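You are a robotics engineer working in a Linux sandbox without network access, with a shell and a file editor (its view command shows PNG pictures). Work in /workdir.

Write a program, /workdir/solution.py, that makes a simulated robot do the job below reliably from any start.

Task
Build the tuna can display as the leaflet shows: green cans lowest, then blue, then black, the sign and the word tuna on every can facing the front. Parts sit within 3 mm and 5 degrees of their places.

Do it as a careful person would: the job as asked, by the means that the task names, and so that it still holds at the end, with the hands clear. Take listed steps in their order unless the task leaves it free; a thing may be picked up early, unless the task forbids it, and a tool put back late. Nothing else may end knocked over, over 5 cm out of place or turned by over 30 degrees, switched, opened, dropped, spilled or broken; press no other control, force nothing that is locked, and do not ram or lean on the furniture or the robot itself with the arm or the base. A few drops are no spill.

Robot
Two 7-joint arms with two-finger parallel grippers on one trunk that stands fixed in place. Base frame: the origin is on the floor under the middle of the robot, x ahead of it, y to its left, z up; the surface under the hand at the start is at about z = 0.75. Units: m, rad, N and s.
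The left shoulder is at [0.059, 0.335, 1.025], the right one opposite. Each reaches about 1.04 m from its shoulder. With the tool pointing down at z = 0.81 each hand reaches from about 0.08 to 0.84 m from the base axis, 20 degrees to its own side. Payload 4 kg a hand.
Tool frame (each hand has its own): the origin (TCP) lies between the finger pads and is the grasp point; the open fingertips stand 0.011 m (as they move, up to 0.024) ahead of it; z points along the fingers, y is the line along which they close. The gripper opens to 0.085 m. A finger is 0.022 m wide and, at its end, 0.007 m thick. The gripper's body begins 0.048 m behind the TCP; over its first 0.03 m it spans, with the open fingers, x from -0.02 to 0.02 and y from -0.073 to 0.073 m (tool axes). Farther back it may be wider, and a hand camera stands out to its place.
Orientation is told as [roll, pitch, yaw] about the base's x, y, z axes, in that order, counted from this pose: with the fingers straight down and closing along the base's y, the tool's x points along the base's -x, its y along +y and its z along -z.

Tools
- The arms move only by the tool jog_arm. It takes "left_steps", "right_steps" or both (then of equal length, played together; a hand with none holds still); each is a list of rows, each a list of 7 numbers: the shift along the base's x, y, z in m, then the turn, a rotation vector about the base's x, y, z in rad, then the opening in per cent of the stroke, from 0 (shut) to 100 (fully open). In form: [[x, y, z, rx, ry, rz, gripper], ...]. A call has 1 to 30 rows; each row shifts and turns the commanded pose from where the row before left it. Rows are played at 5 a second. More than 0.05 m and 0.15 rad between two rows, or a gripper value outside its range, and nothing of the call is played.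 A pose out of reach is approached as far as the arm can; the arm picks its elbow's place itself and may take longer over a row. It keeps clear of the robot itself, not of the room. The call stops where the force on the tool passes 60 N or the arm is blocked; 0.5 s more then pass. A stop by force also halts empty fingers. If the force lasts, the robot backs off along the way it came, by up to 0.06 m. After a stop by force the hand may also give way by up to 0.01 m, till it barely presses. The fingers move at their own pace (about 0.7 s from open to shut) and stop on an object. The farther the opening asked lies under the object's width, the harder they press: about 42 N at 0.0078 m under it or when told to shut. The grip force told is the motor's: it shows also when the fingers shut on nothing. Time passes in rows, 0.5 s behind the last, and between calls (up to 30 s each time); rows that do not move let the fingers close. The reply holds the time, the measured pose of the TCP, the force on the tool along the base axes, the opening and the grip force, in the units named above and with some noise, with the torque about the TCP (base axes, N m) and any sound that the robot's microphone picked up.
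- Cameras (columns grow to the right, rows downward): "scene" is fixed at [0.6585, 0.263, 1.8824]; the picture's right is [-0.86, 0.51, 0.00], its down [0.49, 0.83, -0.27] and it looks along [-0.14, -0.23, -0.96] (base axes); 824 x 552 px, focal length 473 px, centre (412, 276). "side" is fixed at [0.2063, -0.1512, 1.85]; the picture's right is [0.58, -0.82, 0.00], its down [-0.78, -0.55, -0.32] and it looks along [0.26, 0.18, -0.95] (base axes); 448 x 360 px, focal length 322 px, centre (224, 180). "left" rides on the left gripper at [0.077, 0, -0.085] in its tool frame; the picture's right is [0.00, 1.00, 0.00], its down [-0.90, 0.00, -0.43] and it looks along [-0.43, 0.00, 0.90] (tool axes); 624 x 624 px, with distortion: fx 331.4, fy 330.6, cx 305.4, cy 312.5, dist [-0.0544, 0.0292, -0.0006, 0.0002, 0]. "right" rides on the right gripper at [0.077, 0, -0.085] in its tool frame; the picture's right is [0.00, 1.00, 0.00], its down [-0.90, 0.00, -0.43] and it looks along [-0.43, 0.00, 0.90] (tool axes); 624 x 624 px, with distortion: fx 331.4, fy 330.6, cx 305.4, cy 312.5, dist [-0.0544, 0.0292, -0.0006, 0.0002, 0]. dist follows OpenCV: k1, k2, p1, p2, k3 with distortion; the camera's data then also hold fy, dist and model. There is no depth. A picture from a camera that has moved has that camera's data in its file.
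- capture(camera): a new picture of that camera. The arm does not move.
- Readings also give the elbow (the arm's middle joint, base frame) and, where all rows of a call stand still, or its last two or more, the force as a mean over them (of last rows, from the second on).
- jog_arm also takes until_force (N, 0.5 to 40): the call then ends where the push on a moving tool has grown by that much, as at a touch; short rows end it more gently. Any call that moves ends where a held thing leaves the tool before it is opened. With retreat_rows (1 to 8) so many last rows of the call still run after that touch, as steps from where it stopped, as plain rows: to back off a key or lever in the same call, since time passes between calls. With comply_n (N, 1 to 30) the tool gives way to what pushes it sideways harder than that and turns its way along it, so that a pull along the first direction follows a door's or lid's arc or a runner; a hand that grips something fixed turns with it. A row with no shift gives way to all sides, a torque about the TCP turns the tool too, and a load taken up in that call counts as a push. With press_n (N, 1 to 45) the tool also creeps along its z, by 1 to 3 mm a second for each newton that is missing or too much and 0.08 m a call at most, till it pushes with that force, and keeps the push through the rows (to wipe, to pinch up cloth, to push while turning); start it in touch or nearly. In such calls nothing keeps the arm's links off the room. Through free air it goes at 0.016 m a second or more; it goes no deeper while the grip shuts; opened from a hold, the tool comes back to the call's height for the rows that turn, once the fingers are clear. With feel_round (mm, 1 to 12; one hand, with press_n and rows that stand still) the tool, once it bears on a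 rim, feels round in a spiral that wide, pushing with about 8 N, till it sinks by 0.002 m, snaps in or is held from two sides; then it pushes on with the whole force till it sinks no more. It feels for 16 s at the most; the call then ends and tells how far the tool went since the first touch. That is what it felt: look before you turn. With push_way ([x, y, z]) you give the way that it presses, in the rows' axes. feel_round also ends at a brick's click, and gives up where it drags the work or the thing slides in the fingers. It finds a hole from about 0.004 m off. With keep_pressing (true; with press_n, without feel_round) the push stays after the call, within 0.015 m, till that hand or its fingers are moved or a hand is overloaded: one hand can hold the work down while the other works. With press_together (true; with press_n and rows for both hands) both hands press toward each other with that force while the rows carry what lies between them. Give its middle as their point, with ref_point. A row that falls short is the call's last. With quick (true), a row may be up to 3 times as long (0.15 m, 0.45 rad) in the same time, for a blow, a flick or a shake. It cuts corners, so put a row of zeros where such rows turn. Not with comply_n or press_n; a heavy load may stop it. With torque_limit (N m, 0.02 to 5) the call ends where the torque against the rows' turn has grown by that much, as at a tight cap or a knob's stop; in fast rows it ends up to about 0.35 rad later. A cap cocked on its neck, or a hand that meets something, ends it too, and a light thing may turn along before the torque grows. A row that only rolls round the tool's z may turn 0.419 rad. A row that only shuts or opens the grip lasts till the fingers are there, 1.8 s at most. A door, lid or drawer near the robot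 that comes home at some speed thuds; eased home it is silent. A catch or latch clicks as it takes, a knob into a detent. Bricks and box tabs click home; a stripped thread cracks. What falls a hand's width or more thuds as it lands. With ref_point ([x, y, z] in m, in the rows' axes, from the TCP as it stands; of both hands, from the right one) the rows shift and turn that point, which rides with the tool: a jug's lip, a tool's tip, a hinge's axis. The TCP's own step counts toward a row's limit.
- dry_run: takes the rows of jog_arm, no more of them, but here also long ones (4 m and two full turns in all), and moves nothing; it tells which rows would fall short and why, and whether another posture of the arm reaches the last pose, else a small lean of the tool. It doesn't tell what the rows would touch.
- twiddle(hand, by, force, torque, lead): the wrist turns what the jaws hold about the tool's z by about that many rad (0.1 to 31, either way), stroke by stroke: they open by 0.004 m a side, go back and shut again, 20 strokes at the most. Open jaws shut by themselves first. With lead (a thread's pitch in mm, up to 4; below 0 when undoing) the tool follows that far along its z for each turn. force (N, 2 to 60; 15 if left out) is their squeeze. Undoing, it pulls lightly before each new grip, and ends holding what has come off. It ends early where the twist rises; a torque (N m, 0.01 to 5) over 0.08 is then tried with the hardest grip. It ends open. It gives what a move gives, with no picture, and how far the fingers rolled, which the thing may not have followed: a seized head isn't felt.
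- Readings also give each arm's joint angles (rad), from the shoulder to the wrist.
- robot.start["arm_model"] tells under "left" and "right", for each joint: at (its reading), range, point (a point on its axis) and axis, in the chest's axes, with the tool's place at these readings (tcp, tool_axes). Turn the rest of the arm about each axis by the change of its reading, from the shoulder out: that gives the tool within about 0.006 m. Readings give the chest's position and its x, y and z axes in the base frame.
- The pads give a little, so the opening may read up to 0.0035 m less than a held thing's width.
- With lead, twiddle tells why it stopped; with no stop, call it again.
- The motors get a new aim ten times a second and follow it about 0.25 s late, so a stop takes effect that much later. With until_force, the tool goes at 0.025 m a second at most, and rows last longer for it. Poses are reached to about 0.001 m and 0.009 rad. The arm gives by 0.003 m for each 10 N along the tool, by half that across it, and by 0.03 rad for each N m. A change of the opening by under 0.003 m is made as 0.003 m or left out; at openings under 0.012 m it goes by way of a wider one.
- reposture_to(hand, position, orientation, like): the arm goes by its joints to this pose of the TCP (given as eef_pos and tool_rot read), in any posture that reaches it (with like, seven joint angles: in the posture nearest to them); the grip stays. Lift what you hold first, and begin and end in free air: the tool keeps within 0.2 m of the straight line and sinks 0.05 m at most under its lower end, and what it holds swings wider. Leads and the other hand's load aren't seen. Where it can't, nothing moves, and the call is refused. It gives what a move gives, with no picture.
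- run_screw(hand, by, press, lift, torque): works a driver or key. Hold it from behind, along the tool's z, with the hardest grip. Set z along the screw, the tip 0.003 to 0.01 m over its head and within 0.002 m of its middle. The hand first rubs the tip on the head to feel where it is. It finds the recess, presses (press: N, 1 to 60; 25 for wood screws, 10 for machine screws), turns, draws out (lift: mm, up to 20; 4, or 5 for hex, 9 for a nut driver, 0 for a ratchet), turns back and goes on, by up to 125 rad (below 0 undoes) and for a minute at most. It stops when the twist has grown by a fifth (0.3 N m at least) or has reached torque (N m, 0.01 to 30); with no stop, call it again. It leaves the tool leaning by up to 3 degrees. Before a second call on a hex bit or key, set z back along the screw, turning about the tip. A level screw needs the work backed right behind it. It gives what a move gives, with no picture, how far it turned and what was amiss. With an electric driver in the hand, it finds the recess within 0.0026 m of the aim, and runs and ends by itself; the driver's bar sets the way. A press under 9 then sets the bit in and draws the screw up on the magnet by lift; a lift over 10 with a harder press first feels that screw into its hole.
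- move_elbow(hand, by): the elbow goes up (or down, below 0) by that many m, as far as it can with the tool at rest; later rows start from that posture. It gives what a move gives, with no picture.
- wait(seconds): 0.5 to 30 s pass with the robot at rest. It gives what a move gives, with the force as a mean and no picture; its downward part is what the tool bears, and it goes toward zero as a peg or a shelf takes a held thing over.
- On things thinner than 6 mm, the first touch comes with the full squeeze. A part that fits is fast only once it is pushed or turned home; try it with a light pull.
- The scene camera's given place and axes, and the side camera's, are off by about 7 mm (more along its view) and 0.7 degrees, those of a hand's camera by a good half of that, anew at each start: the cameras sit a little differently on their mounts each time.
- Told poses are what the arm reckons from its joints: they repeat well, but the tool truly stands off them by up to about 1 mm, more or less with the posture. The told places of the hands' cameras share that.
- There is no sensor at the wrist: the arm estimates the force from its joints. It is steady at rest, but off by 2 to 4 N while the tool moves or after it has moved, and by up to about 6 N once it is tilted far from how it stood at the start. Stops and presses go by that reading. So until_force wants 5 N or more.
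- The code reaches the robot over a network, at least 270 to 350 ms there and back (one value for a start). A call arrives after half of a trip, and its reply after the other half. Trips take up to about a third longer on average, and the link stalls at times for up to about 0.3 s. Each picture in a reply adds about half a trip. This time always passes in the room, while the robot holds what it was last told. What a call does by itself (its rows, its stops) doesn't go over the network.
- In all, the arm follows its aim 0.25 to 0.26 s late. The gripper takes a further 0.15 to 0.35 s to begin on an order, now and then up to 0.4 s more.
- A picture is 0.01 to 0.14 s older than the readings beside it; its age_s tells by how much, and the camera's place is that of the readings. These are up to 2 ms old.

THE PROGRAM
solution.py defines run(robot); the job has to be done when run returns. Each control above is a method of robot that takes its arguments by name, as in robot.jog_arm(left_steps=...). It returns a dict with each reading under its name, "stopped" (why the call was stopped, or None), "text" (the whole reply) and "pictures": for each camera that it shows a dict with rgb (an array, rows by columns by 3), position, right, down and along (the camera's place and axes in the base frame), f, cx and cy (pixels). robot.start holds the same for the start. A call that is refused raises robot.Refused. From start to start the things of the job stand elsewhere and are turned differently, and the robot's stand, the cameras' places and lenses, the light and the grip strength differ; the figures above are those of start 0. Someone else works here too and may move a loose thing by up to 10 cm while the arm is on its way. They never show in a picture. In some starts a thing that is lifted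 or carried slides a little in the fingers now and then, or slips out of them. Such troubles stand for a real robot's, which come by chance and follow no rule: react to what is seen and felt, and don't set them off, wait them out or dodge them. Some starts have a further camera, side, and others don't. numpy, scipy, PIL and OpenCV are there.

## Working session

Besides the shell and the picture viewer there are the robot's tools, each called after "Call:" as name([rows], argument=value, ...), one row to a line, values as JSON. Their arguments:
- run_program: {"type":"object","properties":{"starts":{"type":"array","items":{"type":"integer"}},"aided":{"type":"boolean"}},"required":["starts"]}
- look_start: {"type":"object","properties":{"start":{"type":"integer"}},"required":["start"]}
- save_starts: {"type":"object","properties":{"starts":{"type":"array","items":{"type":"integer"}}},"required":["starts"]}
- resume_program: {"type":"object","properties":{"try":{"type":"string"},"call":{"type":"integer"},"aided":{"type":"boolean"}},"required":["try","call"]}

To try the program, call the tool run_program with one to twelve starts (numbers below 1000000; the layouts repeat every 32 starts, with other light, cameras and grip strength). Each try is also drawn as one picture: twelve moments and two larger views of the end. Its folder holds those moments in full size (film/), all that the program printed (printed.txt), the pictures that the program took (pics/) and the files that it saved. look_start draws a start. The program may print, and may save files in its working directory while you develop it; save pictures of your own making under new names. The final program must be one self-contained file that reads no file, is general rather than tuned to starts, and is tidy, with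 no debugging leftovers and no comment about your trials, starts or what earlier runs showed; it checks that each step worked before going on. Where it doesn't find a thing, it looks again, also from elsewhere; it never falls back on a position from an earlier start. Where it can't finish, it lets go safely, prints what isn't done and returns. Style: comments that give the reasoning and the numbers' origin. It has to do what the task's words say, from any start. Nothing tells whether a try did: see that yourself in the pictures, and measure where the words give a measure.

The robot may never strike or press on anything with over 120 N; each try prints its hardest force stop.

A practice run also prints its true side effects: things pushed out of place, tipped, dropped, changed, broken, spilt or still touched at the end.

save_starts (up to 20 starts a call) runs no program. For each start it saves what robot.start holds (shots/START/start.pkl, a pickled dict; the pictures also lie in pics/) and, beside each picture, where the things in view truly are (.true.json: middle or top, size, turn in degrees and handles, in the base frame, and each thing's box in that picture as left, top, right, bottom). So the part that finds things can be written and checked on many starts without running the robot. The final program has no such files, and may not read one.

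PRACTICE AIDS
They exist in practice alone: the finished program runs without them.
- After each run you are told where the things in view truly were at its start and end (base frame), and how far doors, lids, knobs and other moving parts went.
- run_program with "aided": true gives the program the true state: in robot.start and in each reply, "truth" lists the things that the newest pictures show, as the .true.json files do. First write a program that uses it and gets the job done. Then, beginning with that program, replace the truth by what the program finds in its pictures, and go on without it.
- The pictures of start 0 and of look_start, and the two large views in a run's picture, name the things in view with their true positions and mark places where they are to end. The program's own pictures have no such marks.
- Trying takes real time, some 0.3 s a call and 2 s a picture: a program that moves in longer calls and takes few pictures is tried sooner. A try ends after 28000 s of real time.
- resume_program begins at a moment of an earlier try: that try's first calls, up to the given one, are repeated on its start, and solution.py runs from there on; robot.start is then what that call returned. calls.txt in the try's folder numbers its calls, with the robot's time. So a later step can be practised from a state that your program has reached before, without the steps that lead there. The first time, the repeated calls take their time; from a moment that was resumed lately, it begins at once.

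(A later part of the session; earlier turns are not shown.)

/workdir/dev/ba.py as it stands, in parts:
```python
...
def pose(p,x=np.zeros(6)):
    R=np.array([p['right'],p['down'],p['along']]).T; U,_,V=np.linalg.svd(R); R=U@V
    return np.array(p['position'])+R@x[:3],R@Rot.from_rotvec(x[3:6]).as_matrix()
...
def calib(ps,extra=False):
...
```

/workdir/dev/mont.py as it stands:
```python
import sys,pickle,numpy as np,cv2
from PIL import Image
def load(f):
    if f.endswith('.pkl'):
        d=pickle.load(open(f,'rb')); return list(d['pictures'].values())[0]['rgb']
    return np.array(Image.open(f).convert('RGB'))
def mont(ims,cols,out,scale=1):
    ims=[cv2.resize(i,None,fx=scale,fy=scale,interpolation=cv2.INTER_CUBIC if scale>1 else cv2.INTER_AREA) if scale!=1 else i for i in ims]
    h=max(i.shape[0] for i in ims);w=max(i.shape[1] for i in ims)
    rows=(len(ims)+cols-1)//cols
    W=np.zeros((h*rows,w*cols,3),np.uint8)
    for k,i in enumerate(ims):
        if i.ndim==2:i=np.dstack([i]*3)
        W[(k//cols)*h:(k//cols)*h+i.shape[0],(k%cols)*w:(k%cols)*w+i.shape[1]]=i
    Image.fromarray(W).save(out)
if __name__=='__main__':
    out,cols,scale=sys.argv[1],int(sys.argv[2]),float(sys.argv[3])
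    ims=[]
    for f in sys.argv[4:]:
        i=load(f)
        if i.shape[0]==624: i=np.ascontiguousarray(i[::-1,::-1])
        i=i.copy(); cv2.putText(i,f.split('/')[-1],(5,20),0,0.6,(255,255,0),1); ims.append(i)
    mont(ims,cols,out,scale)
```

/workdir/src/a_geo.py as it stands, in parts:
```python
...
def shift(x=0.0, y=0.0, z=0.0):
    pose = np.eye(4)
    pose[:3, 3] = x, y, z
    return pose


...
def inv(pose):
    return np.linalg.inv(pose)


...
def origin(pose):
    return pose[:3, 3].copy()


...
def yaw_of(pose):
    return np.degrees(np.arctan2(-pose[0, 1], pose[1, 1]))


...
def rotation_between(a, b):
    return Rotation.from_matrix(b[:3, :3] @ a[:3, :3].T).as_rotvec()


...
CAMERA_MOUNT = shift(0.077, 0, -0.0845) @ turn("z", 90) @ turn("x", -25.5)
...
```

Call:
run_program(starts=[1,4,9,10,12,13], aided=true)

```text
start 1: the program ran to its end; ended at 146 s after 91 calls; force stops 0; side effects: none; picture: runs/004_start1/film.png
truly, at the start (base frame, m): display base middle [0.602, 0.056, 0.772], turned -90.0 degrees; display post middle [0.746, -0.4, 0.756], turned -86.0 degrees; small sweet corn can middle [0.581, 0.265, 0.769], turned -66.0 degrees; small sweet corn can middle [0.582, 0.399, 0.769], turned -155.0 degrees; small sweet corn can middle [0.666, 0.27, 0.769], turned -128.0 degrees; small sweet corn can middle [0.806, 0.363, 0.769], turned -50.0 degrees; long shelf middle [0.796, 0.515, 0.755], turned 5.0 degrees; small spring water can middle [0.581, -0.143, 0.769], turned 166.0 degrees; small spring water can middle [0.563, -0.246, 0.769], turned -82.0 degrees; small spring water can middle [0.584, -0.362, 0.769], turned 54.0 degrees; short shelf middle [0.776, -0.259, 0.755], turned -90.0 degrees; small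 hot pepper can middle [0.666, -0.15, 0.769], turned -57.0 degrees; small hot pepper can middle [0.656, -0.258, 0.769], turned 22.0 degrees; display sign middle [0.875, -0.292, 0.775], turned -82.0 degrees; leaflet middle [0.816, 0.06, 0.883], turned -90.0 degrees
truly, at the end (base frame, m): display base middle [0.602, 0.056, 0.772], turned -90.0 degrees; display post middle [0.746, -0.4, 0.756], turned -86.0 degrees; small sweet corn can middle [0.581, 0.265, 0.769], turned -66.0 degrees; small sweet corn can middle [0.582, 0.399, 0.769], turned -155.0 degrees; small sweet corn can middle [0.666, 0.27, 0.769], turned -128.0 degrees; small sweet corn can middle [0.806, 0.363, 0.769], turned -50.0 degrees; long shelf middle [0.796, 0.515, 0.755], turned 5.0 degrees; small spring water can middle [0.581, -0.143, 0.769], turned 166.0 degrees; small spring water can middle [0.563, -0.246, 0.769], turned -82.0 degrees; small spring water can middle [0.584, -0.362, 0.769], turned 54.0 degrees; short shelf middle [0.776, -0.259, 0.755], turned -90.0 degrees; small hot pepper can middle [0.666, -0.15, 0.769], turned -57.0 degrees; small hot pepper can middle [0.656, -0.258, 0.769], turned 22.0 degrees; display sign middle [0.875, -0.292, 0.775], turned -82.0 degrees

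start 4: the program ran to its end; ended at 151 s after 91 calls; force stops 0; side effects: none; picture: runs/004_start4/film.png
truly, at the start (base frame, m): display base middle [0.6, -0.051, 0.772], turned -88.0 degrees; display post middle [0.663, -0.506, 0.756], turned -98.0 degrees; small sweet corn can middle [0.578, 0.167, 0.769], turned -62.0 degrees; small sweet corn can middle [0.567, 0.284, 0.769], turned -117.0 degrees; small sweet corn can middle [0.666, 0.17, 0.769], turned -128.0 degrees; small sweet corn can middle [0.663, 0.27, 0.769], turned -65.0 degrees; long shelf middle [0.796, 0.326, 0.755], turned 74.0 degrees; small spring water can middle [0.57, -0.25, 0.769], turned -125.0 degrees; small spring water can middle [0.586, -0.335, 0.769], turned -76.0 degrees; small spring water can middle [0.611, -0.42, 0.769], turned -24.0 degrees; short shelf middle [0.797, -0.366, 0.755], turned -97.0 degrees; small hot pepper can middle [0.666, -0.25, 0.769], turned -57.0 degrees; small hot pepper can middle [0.671, -0.34, 0.769], turned -98.0 degrees; display sign middle [0.885, -0.352, 0.775], turned 92.0 degrees; leaflet middle [0.816, -0.04, 0.883], turned -90.0 degrees
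truly, at the end (base frame, m): display base middle [0.6, -0.051, 0.772], turned -88.0 degrees; display post middle [0.663, -0.506, 0.756], turned -98.0 degrees; small sweet corn can middle [0.578, 0.167, 0.769], turned -62.0 degrees; small sweet corn can middle [0.567, 0.284, 0.769], turned -117.0 degrees; small sweet corn can middle [0.666, 0.17, 0.769], turned -128.0 degrees; small sweet corn can middle [0.663, 0.27, 0.769], turned -65.0 degrees; long shelf middle [0.796, 0.326, 0.755], turned 74.0 degrees; small spring water can middle [0.57, -0.25, 0.769], turned -125.0 degrees; small spring water can middle [0.586, -0.335, 0.769], turned -76.0 degrees; small spring water can middle [0.611, -0.42, 0.769], turned -24.0 degrees; short shelf middle [0.797, -0.366, 0.755], turned -97.0 degrees; small hot pepper can middle [0.666, -0.25, 0.769], turned -57.0 degrees; small hot pepper can middle [0.671, -0.34, 0.769], turned -98.0 degrees; display sign middle [0.885, -0.352, 0.775], turned 92.0 degrees; corn wheel middle [0.407, 0.628, 0.767], turned 104.0 degrees; corn wheel middle [0.334, 0.628, 0.767], turned 101.0 degrees

start 9: the program crashed; ended at 11 s after 8 calls; force stops 0; side effects: none; picture: runs/004_start9/film.png
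truly, at the start (base frame, m): display base middle [0.639, 0.111, 0.772], turned -89.0 degrees; display post middle [0.779, -0.351, 0.756], turned -84.0 degrees; small sweet corn can middle [0.569, 0.302, 0.769], turned 120.0 degrees; small sweet corn can middle [0.581, 0.438, 0.769], turned -137.0 degrees; small sweet corn can middle [0.658, 0.318, 0.769], turned -128.0 degrees; small sweet corn can middle [0.714, 0.414, 0.769], turned -90.0 degrees; long shelf middle [0.754, 0.553, 0.755], turned 90.0 degrees; small spring water can middle [0.566, -0.096, 0.769], turned -134.0 degrees; small spring water can middle [0.58, -0.183, 0.769], turned -78.0 degrees; small spring water can middle [0.606, -0.314, 0.769], turned -33.0 degrees; short shelf middle [0.781, -0.2, 0.755], turned -93.0 degrees; small hot pepper can middle [0.656, -0.081, 0.769], turned -53.0 degrees; small hot pepper can middle [0.667, -0.191, 0.769], turned -91.0 degrees; display sign middle [0.865, -0.21, 0.775], turned -95.0 degrees; leaflet middle [0.816, 0.11, 0.883], turned -90.0 degrees
truly, at the end (base frame, m): display base middle [0.639, 0.111, 0.772], turned -89.0 degrees; display post middle [0.779, -0.351, 0.756], turned -84.0 degrees; small sweet corn can middle [0.569, 0.302, 0.769], turned 120.0 degrees; small sweet corn can middle [0.581, 0.438, 0.769], turned -137.0 degrees; small sweet corn can middle [0.658, 0.318, 0.769], turned -128.0 degrees; small sweet corn can middle [0.714, 0.414, 0.769], turned -90.0 degrees; long shelf middle [0.754, 0.553, 0.755], turned 90.0 degrees; small spring water can middle [0.566, -0.096, 0.769], turned -134.0 degrees; small spring water can middle [0.58, -0.183, 0.769], turned -78.0 degrees; small spring water can middle [0.606, -0.314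, 0.769], turned -33.0 degrees; short shelf middle [0.781, -0.2, 0.755], turned -93.0 degrees; small hot pepper can middle [0.656, -0.081, 0.769], turned -53.0 degrees; small hot pepper can middle [0.667, -0.191, 0.769], turned -91.0 degrees; display sign middle [0.865, -0.21, 0.775], turned -95.0 degrees
Traceback (most recent call last):
  File "solution.py", line 288, in run
    wx,wy=lf[0]['centre'][0]+0.0965,lf[0]['centre'][1]
          ~~^^^
IndexError: list index out of range

start 10: the program ran to its end; ended at 139 s after 91 calls; force stops 0; side effects: none; picture: runs/004_start10/film.png
truly, at the start (base frame, m): display base middle [0.579, -0.1, 0.772], turned -89.0 degrees; display post middle [0.658, -0.554, 0.756], turned -71.0 degrees; small sweet corn can middle [0.499, 0.127, 0.769], turned 91.0 degrees; small sweet corn can middle [0.507, 0.205, 0.769], turned -101.0 degrees; small sweet corn can middle [0.585, 0.102, 0.769], turned -118.0 degrees; small sweet corn can middle [0.621, 0.233, 0.769], turned -55.0 degrees; long shelf middle [0.775, 0.269, 0.755], turned 101.0 degrees; small spring water can middle [0.529, -0.299, 0.769], turned -113.0 degrees; small spring water can middle [0.506, -0.387, 0.769], turned -67.0 degrees; small spring water can middle [0.527, -0.495, 0.769], turned -79.0 degrees; short shelf middle [0.736, -0.396, 0.755], turned -90.0 degrees; small hot pepper can middle [0.616, -0.3, 0.769], turned -57.0 degrees; small hot pepper can middle [0.602, -0.388, 0.769], turned -92.0 degrees; display sign middle [0.825, -0.407, 0.775], turned -87.0 degrees; leaflet middle [0.766, -0.09, 0.883], turned -90.0 degrees
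truly, at the end (base frame, m): display base middle [0.579, -0.1, 0.772], turned -89.0 degrees; display post middle [0.658, -0.554, 0.756], turned -71.0 degrees; small sweet corn can middle [0.499, 0.127, 0.769], turned 91.0 degrees; small sweet corn can middle [0.507, 0.205, 0.769], turned -101.0 degrees; small sweet corn can middle [0.585, 0.102, 0.769], turned -118.0 degrees; small sweet corn can middle [0.621, 0.233, 0.769], turned -55.0 degrees; long shelf middle [0.775, 0.269, 0.755], turned 101.0 degrees; small spring water can middle [0.529, -0.299, 0.769], turned -113.0 degrees; small spring water can middle [0.506, -0.387, 0.769], turned -67.0 degrees; small spring water can middle [0.527, -0.495, 0.769], turned -79.0 degrees; short shelf middle [0.736, -0.396, 0.755], turned -90.0 degrees; small hot pepper can middle [0.616, -0.3, 0.769], turned -57.0 degrees; small hot pepper can middle [0.602, -0.388, 0.769], turned -92.0 degrees; display sign middle [0.825, -0.407, 0.775], turned -87.0 degrees; corn wheel middle [0.357, 0.578, 0.767], turned 104.0 degrees; corn wheel middle [0.284, 0.578, 0.767], turned 101.0 degrees
!! right [ 0.5725 -0.13    0.92  ] None 0.0598776252034097
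!! right [ 0.5725 -0.15    0.9   ] None 0.07671779454598524
!! right [ 0.5625 -0.12    0.93  ] None 0.054199815497840996
!! right [ 0.506 -0.387  0.875] None 0.0268309522753107
!! right [ 0.616 -0.3    0.875] None 0.09056561157525517

start 12: the program crashed; ended at 12 s after 8 calls; force stops 0; side effects: none; picture: runs/004_start12/film.png
truly, at the start (base frame, m): display base middle [0.634, 0.019, 0.772], turned -90.0 degrees; display post middle [0.763, -0.473, 0.756], turned -75.0 degrees; small sweet corn can middle [0.623, 0.218, 0.769], turned -65.0 degrees; small sweet corn can middle [0.627, 0.342, 0.769], turned -128.0 degrees; small sweet corn can middle [0.716, 0.22, 0.769], turned -128.0 degrees; small sweet corn can middle [0.714, 0.31, 0.769], turned -94.0 degrees; long shelf middle [0.767, 0.469, 0.755], turned 179.0 degrees; small spring water can middle [0.614, -0.192, 0.769], turned -103.0 degrees; small spring water can middle [0.625, -0.288, 0.769], turned -86.0 degrees; small spring water can middle [0.647, -0.382, 0.769], turned -70.0 degrees; short shelf middle [0.834, -0.29, 0.755], turned -93.0 degrees; small hot pepper can middle [0.703, -0.204, 0.769], turned -47.0 degrees; small hot pepper can middle [0.701, -0.295, 0.769], turned -101.0 degrees; display sign middle [0.92, -0.316, 0.775], turned -87.0 degrees
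truly, at the end (base frame, m): display base middle [0.634, 0.019, 0.772], turned -90.0 degrees; display post middle [0.763, -0.473, 0.756], turned -75.0 degrees; small sweet corn can middle [0.623, 0.218, 0.769], turned -65.0 degrees; small sweet corn can middle [0.627, 0.342, 0.769], turned -128.0 degrees; small sweet corn can middle [0.716, 0.22, 0.769], turned -128.0 degrees; small sweet corn can middle [0.714, 0.31, 0.769], turned -94.0 degrees; long shelf middle [0.767, 0.469, 0.755], turned 179.0 degrees; small spring water can middle [0.614, -0.192, 0.769], turned -103.0 degrees; small spring water can middle [0.625, -0.288, 0.769], turned -86.0 degrees; small spring water can middle [0.647, -0.382, 0.769], turned -70.0 degrees; short shelf middle [0.834, -0.29, 0.755], turned -93.0 degrees; small hot pepper can middle [0.703, -0.204, 0.769], turned -47.0 degrees; small hot pepper can middle [0.701, -0.295, 0.769], turned -101.0 degrees; display sign middle [0.92, -0.316, 0.775], turned -87.0 degrees
Traceback (most recent call last):
  File "solution.py", line 288, in run
    wx,wy=lf[0]['centre'][0]+0.0965,lf[0]['centre'][1]
          ~~^^^
IndexError: list index out of range

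start 13: the program ran to its end; ended at 147 s after 91 calls; force stops 0; side effects: none; picture: runs/004_start13/film.png
truly, at the start (base frame, m): display base middle [0.633, 0.005, 0.772], turned -95.0 degrees; display post middle [0.789, -0.43, 0.756], turned -111.0 degrees; small sweet corn can middle [0.576, 0.199, 0.769], turned 177.0 degrees; small sweet corn can middle [0.573, 0.278, 0.769], turned -99.0 degrees; small sweet corn can middle [0.665, 0.204, 0.769], turned -132.0 degrees; small sweet corn can middle [0.654, 0.315, 0.769], turned -94.0 degrees; long shelf middle [0.817, 0.409, 0.755], turned -75.0 degrees; small spring water can middle [0.578, -0.188, 0.769], turned -133.0 degrees; small spring water can middle [0.594, -0.285, 0.769], turned -94.0 degrees; small spring water can middle [0.576, -0.373, 0.769], turned -46.0 degrees; short shelf middle [0.79, -0.308, 0.755], turned -90.0 degrees; small hot pepper can middle [0.667, -0.193, 0.769], turned -58.0 degrees; small hot pepper can middle [0.678, -0.298, 0.769], turned 77.0 degrees; display sign middle [0.867, -0.302, 0.775], turned -92.0 degrees; leaflet middle [0.816, 0.01, 0.883], turned -90.0 degrees
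truly, at the end (base frame, m): display base middle [0.633, 0.005, 0.772], turned -95.0 degrees; display post middle [0.789, -0.43, 0.756], turned -111.0 degrees; small sweet corn can middle [0.576, 0.199, 0.769], turned 177.0 degrees; small sweet corn can middle [0.573, 0.278, 0.769], turned -99.0 degrees; small sweet corn can middle [0.665, 0.204, 0.769], turned -132.0 degrees; small sweet corn can middle [0.654, 0.315, 0.769], turned -94.0 degrees; long shelf middle [0.817, 0.409, 0.755], turned -75.0 degrees; small spring water can middle [0.578, -0.188, 0.769], turned -133.0 degrees; small spring water can middle [0.594, -0.285, 0.769], turned -94.0 degrees; small spring water can middle [0.576, -0.373, 0.769], turned -46.0 degrees; short shelf middle [0.79, -0.308, 0.755], turned -90.0 degrees; small hot pepper can middle [0.667, -0.193, 0.769], turned -58.0 degrees; small hot pepper can middle [0.678, -0.298, 0.769], turned 77.0 degrees; display sign middle [0.867, -0.302, 0.775], turned -92.0 degrees; corn wheel middle [0.407, 0.678, 0.767], turned 104.0 degrees
```

```bash
cd /workdir/dev; python3 - <<'E'
import sys; sys.path.insert(0,'../src')
from a_geo import *
import pickle
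from ba import calib,pose
np.set_printoptions(precision=2,suppress=True,linewidth=200)
L=pickle.load(open('../runs/004_start10/log.pkl','rb'))
for e in L:
    if e['hand']=='right':
        c,R=pose(e['pic']);T=shift(*c);T[:3,:3]=R;D=inv(e['tool'])@T
        print(e['tag'],origin(e['tool'])*1000,'%.0f'%yaw_of(e['tool']),e['q'],origin(D)*1000,np.degrees(rotation_between(CAMERA_MOUNT,D)))
for s in(1,4,10,13):
  L=pickle.load(open(f'../runs/004_start{s}/log.pkl','rb'))
  for h in('left','right'):
    E=[e for e in L if e['hand']==h and e['tag'] in('cal',)]
    print(s,h);calib([e['pic'] for e in E])
    ps=[]
    for e in E:
        T=e['tool']@CAMERA_MOUNT;p=dict(e['pic']);p.update(position=T[:3,3],right=T[:3,0],down=T[:3,1],along=T[:3,2]);ps.append(p)
    calib(ps)
E
```

```text
room [ 469.3 -280.4 1079.9] -0 [1.805, 0.147, 1.859, 1.834, -0.185, 1.004, -3.039] [ 76.8   -0.15 -84.03] [-0.03 -0.05  0.  ]
cal [ 562.5 -190.2  979.9] 10 [1.127, 0.489, 1.187, 1.85, -0.738, 0.756, -2.592] [ 76.49  -0.25 -84.61] [-0.03  0.02 -0.08]
cal [562.8 -69.2 899.7] -15 [1.405, 1.253, 1.733, 1.693, -1.271, 1.248, -3.06] [ 76.86   0.2  -84.25] [ 0.04 -0.04  0.  ]
cal [562.9 -73.9 901.5] -18 [1.311, 1.517, 2.068, 1.669, -1.496, 1.635, -3.063] [ 76.81  -0.22 -84.04] [-0.03 -0.02 -0.03]
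cal [562.9 -73.9 901.5] -18 [1.311, 1.517, 2.068, 1.667, -1.496, 1.635, -3.063] [ 76.81  -0.22 -84.04] [-0.03 -0.02 -0.03]
cal [562.9 -73.9 901.5] -18 [1.311, 1.517, 2.068, 1.667, -1.496, 1.635, -3.063] [ 76.81  -0.22 -84.04] [-0.03 -0.02 -0.03]
cal [ 542.4 -169.3  889.7] -10 [1.061, 1.311, 1.847, 1.644, -1.325, 1.738, -2.667] [ 76.59  -0.26 -84.24] [-0.05 -0.01 -0.03]
survey [ 572.6 -360.2  999.8] -10 [0.667, 1.011, 1.759, 1.447, -1.086, 1.731, -2.433] [ 76.63   0.03 -84.04] [-0.05 -0.01  0.02]
survey [ 593.  -490.1  979.5] -20 [0.351, 1.045, 1.662, 1.319, -1.133, 1.705, -2.456] [ 76.58   0.17 -84.57] [ 0.06 -0.05 -0.05]
survey [ 662.9 -449.9  960.9] -15 [0.452, 1.1, 1.66, 1.349, -1.286, 1.545, -2.461] [ 76.74  -0.02 -84.16] [-0.01  0.02 -0.04]
can [ 529.  -298.7  875.1] -15 [0.956, 1.169, 1.731, 1.93, -1.288, 1.419, -2.384] [ 76.26   0.02 -84.33] [-0.01  0.04 -0.03]
can [ 512.2 -360.7  875.7] -63 [0.695, 1.653, 2.26, 1.871, -1.45, 2.047, -3.063] [ 76.77   0.29 -83.88] [0.01 0.04 0.01]
can [ 527.  -495.2  874.3] -15 [0.438, 1.3, 1.833, 1.854, -1.429, 1.663, -1.951] [ 76.61   0.15 -84.34] [-0.01  0.03  0.02]
can [ 578.  -382.5  875.3] -55 [0.675, 1.485, 2.007, 1.679, -1.447, 1.784, -3.056] [ 76.74   0.02 -84.04] [ 0.01 -0.   -0.01]
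can [ 602.1 -388.1  874.5] -15 [0.625, 1.384, 1.876, 1.679, -1.503, 1.705, -2.328] [ 76.76  -0.04 -84.35] [ 0.01  0.02 -0.02]
1 left
685 med before 1.7339261537960506 after 0.22043003306306397 
 x [ 0.1  -1.28 -5.33  0.66 -2.44 13.43] 
 sd [0.24 0.18 0.14 0.47 0.91 0.7 ]
685 med before 1.690946931077699 after 0.23143652537386528 
 x [-0.11 -0.92 -4.82  1.66 -2.6  15.06] 
 sd [0.27 0.18 0.13 0.51 1.04 0.74]
1 right
453 med before 2.3581613215007136 after 0.24466537808349503 
 x [ 4.95 -2.05  2.2   1.18 -1.08  5.06] 
 sd [0.36 0.27 0.17 0.68 1.33 0.8 ]
453 med before 2.4936284218899294 after 0.27367944533086946 
 x [ 4.03 -1.31  1.69  3.52  2.84 -0.95] 
 sd [0.38 0.29 0.18 0.71 1.36 0.76]
4 left
454 med before 1.5823337669265347 after 0.1906340672097429 
 x [ 5.72 -1.24  2.04  1.95  4.58 -1.69] 
 sd [0.43 0.32 0.21 0.82 1.43 0.82]
467 med before 1.8526939276790713 after 0.22552756398870577 
 x [ 6.12 -0.86  1.79  1.58  5.12 -5.37] 
 sd [0.49 0.37 0.23 0.96 1.6  0.87]
4 right
748 med before 2.142330840041169 after 0.21183726963544464 
 x [ 0.27  2.96 -1.86 -1.49  9.03  4.99] 
 sd [0.23 0.17 0.12 0.49 0.84 0.56]
719 med before 2.188366413161502 after 0.2991140234543208 
 x [ 0.43  2.93 -2.2  -0.35  8.86  8.19] 
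 sd [0.26 0.21 0.15 0.61 0.95 0.59]
10 left
500 med before 2.1017817988354084 after 0.28516572415801655 
 x [ 1.63 -2.89 -9.03 -3.81  0.24  7.85] 
 sd [0.3  0.28 0.17 0.75 1.06 0.81]
492 med before 1.9017069481326394 after 0.33748040421744946 
 x [ 1.35 -2.41 -9.15 -1.84  0.99  7.  ] 
 sd [0.35 0.3  0.22 0.76 1.21 0.89]
10 right
1113 med before 0.6441446336856538 after 0.18756659664361805 
 x [ -2.01 -14.42   2.77   3.08   7.13   6.66] 
 sd [0.79 1.12 0.56 0.92 2.11 2.04]
1108 med before 0.5108895090221577 after 0.2264392146764454 
 x [-4.57 -7.14 -0.03  3.61 11.78  1.57] 
 sd [0.72 0.9  0.43 0.91 2.09 1.72]
13 left
398 med before 2.2826385748564397 after 0.1883551164324451 
 x [ 4.34 -5.95 -0.09  2.28  4.04 -2.62] 
 sd [0.4  0.28 0.21 0.87 1.43 0.83]
399 med before 2.1654489346094534 after 0.21715302934017147 
 x [ 4.18 -5.89 -0.86  1.    4.79 -3.04] 
 sd [0.43 0.29 0.24 0.92 1.57 0.88]
13 right
516 med before 1.8036157131306263 after 0.21785747909003328 
 x [-5.17  5.07 -0.9  -1.48 -0.33  1.65] 
 sd [0.31 0.26 0.18 0.61 1.13 0.84]
519 med before 1.794337269515195 after 0.2501150887192143 
 x [-5.42  6.33 -1.16  2.01 -0.25  2.79] 
 sd [0.35 0.27 0.19 0.66 1.27 0.89]/workdir/dev/ba.py:37: RuntimeWarning: invalid value encountered in divide
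  return 331*(na*db).sum(1)/np.sqrt(((na@Rj)[:,:2]**2).sum(1)+((nb@Ri)[:,:2]**2).sum(1))
```

```bash
cd /workdir/dev
python3 - <<'E'
import pickle,numpy as np
for s in range(16):
    d=pickle.load(open(f'../shots/{s}/start.pkl','rb'))
    print(s,d['left_joint angles'],d['right_joint angles'],d['right_elbow'])
from mont import *
L=pickle.load(open('../runs/004_start4/log.pkl','rb'))
E=[e for e in L if e['hand']=='right']
mont([np.ascontiguousarray(e['pic']['rgb'][::-1,::-1]) for e in E],5,'m1.png',0.6)
E
```

```text
0 [-0.157, 0.365, -0.536, 1.436, 0.187, 1.391, 2.758] [-0.466, 0.545, -1.114, 1.477, 0.49, 1.421, 2.48] [0.2469, -0.434, 1.3881]
1 [-0.613, 0.391, -1.054, 1.485, 0.34, 1.461, 2.698] [0.12, 0.588, -0.578, 1.203, 0.311, 1.436, 2.48] [0.2898, -0.3091, 1.377]
2 [-0.286, 0.401, -0.696, 1.538, 0.264, 1.299, 2.702] [-0.075, 0.325, -0.721, 1.452, 0.213, 1.447, 2.494] [0.1889, -0.3468, 1.4249]
3 [0.138, 0.394, -0.555, 1.468, 0.209, 1.337, 2.435] [-0.89, 0.627, -1.583, 1.583, 0.627, 1.566, 2.443] [0.203, -0.525, 1.369]
4 [-0.002, 0.253, -0.545, 1.445, 0.131, 1.48, 2.601] [-0.452, 0.525, -1.051, 1.51, 0.459, 1.374, 2.51] [0.242, -0.4279, 1.3919]
5 [-0.129, 0.513, -0.752, 1.33, 0.346, 1.429, 2.534] [-0.274, 0.323, -0.913, 1.534, 0.257, 1.412, 2.487] [0.182, -0.3722, 1.4249]
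6 [-0.075, 0.489, -0.656, 1.316, 0.293, 1.433, 2.578] [-0.25, 0.543, -0.867, 1.464, 0.419, 1.326, 2.494] [0.2649, -0.3901, 1.388]
7 [-0.045, 0.379, -0.759, 1.463, 0.262, 1.403, 2.419] [-0.295, 0.265, -0.873, 1.482, 0.202, 1.487, 2.564] [0.1591, -0.3682, 1.4319]
8 [0.108, 0.565, -0.531, 1.272, 0.281, 1.375, 2.513] [-0.476, 0.532, -1.112, 1.471, 0.478, 1.431, 2.494] [0.242, -0.4341, 1.39]
9 [-0.401, 0.426, -0.829, 1.585, 0.325, 1.274, 2.663] [0.236, 0.349, -0.417, 1.321, 0.14, 1.501, 2.503] [0.199, -0.3029, 1.4209]
10 [0.243, 0.407, -0.457, 1.415, 0.178, 1.358, 2.436] [0.696, 0.489, 1.145, 1.607, -0.456, 1.34, -2.63] [0.221, -0.207, 1.3939]
11 [-0.079, 0.159, -0.471, 1.566, 0.073, 1.436, 2.745] [-0.52, 0.38, -1.251, 1.515, 0.361, 1.506, 2.409] [0.1861, -0.4131, 1.418]
12 [-0.377, 0.654, -1.255, 1.34, 0.618, 1.567, 2.337] [-0.014, 0.349, -0.702, 1.401, 0.225, 1.47, 2.461] [0.2001, -0.3391, 1.4219]
13 [-0.166, 0.396, -0.522, 1.585, 0.206, 1.215, 2.747] [-0.496, 0.586, -1.119, 1.593, 0.541, 1.307, 2.438] [0.2561, -0.446, 1.3789]
14 [0.147, 0.311, -0.426, 1.518, 0.129, 1.34, 2.555] [-0.161, 0.304, -0.789, 1.466, 0.215, 1.461, 2.512] [0.1788, -0.3568, 1.428]
15 [-0.279, 0.396, -0.686, 1.524, 0.255, 1.312, 2.707] [-0.134, 0.567, -0.787, 1.408, 0.403, 1.33, 2.471] [0.2803, -0.367, 1.3819]
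```

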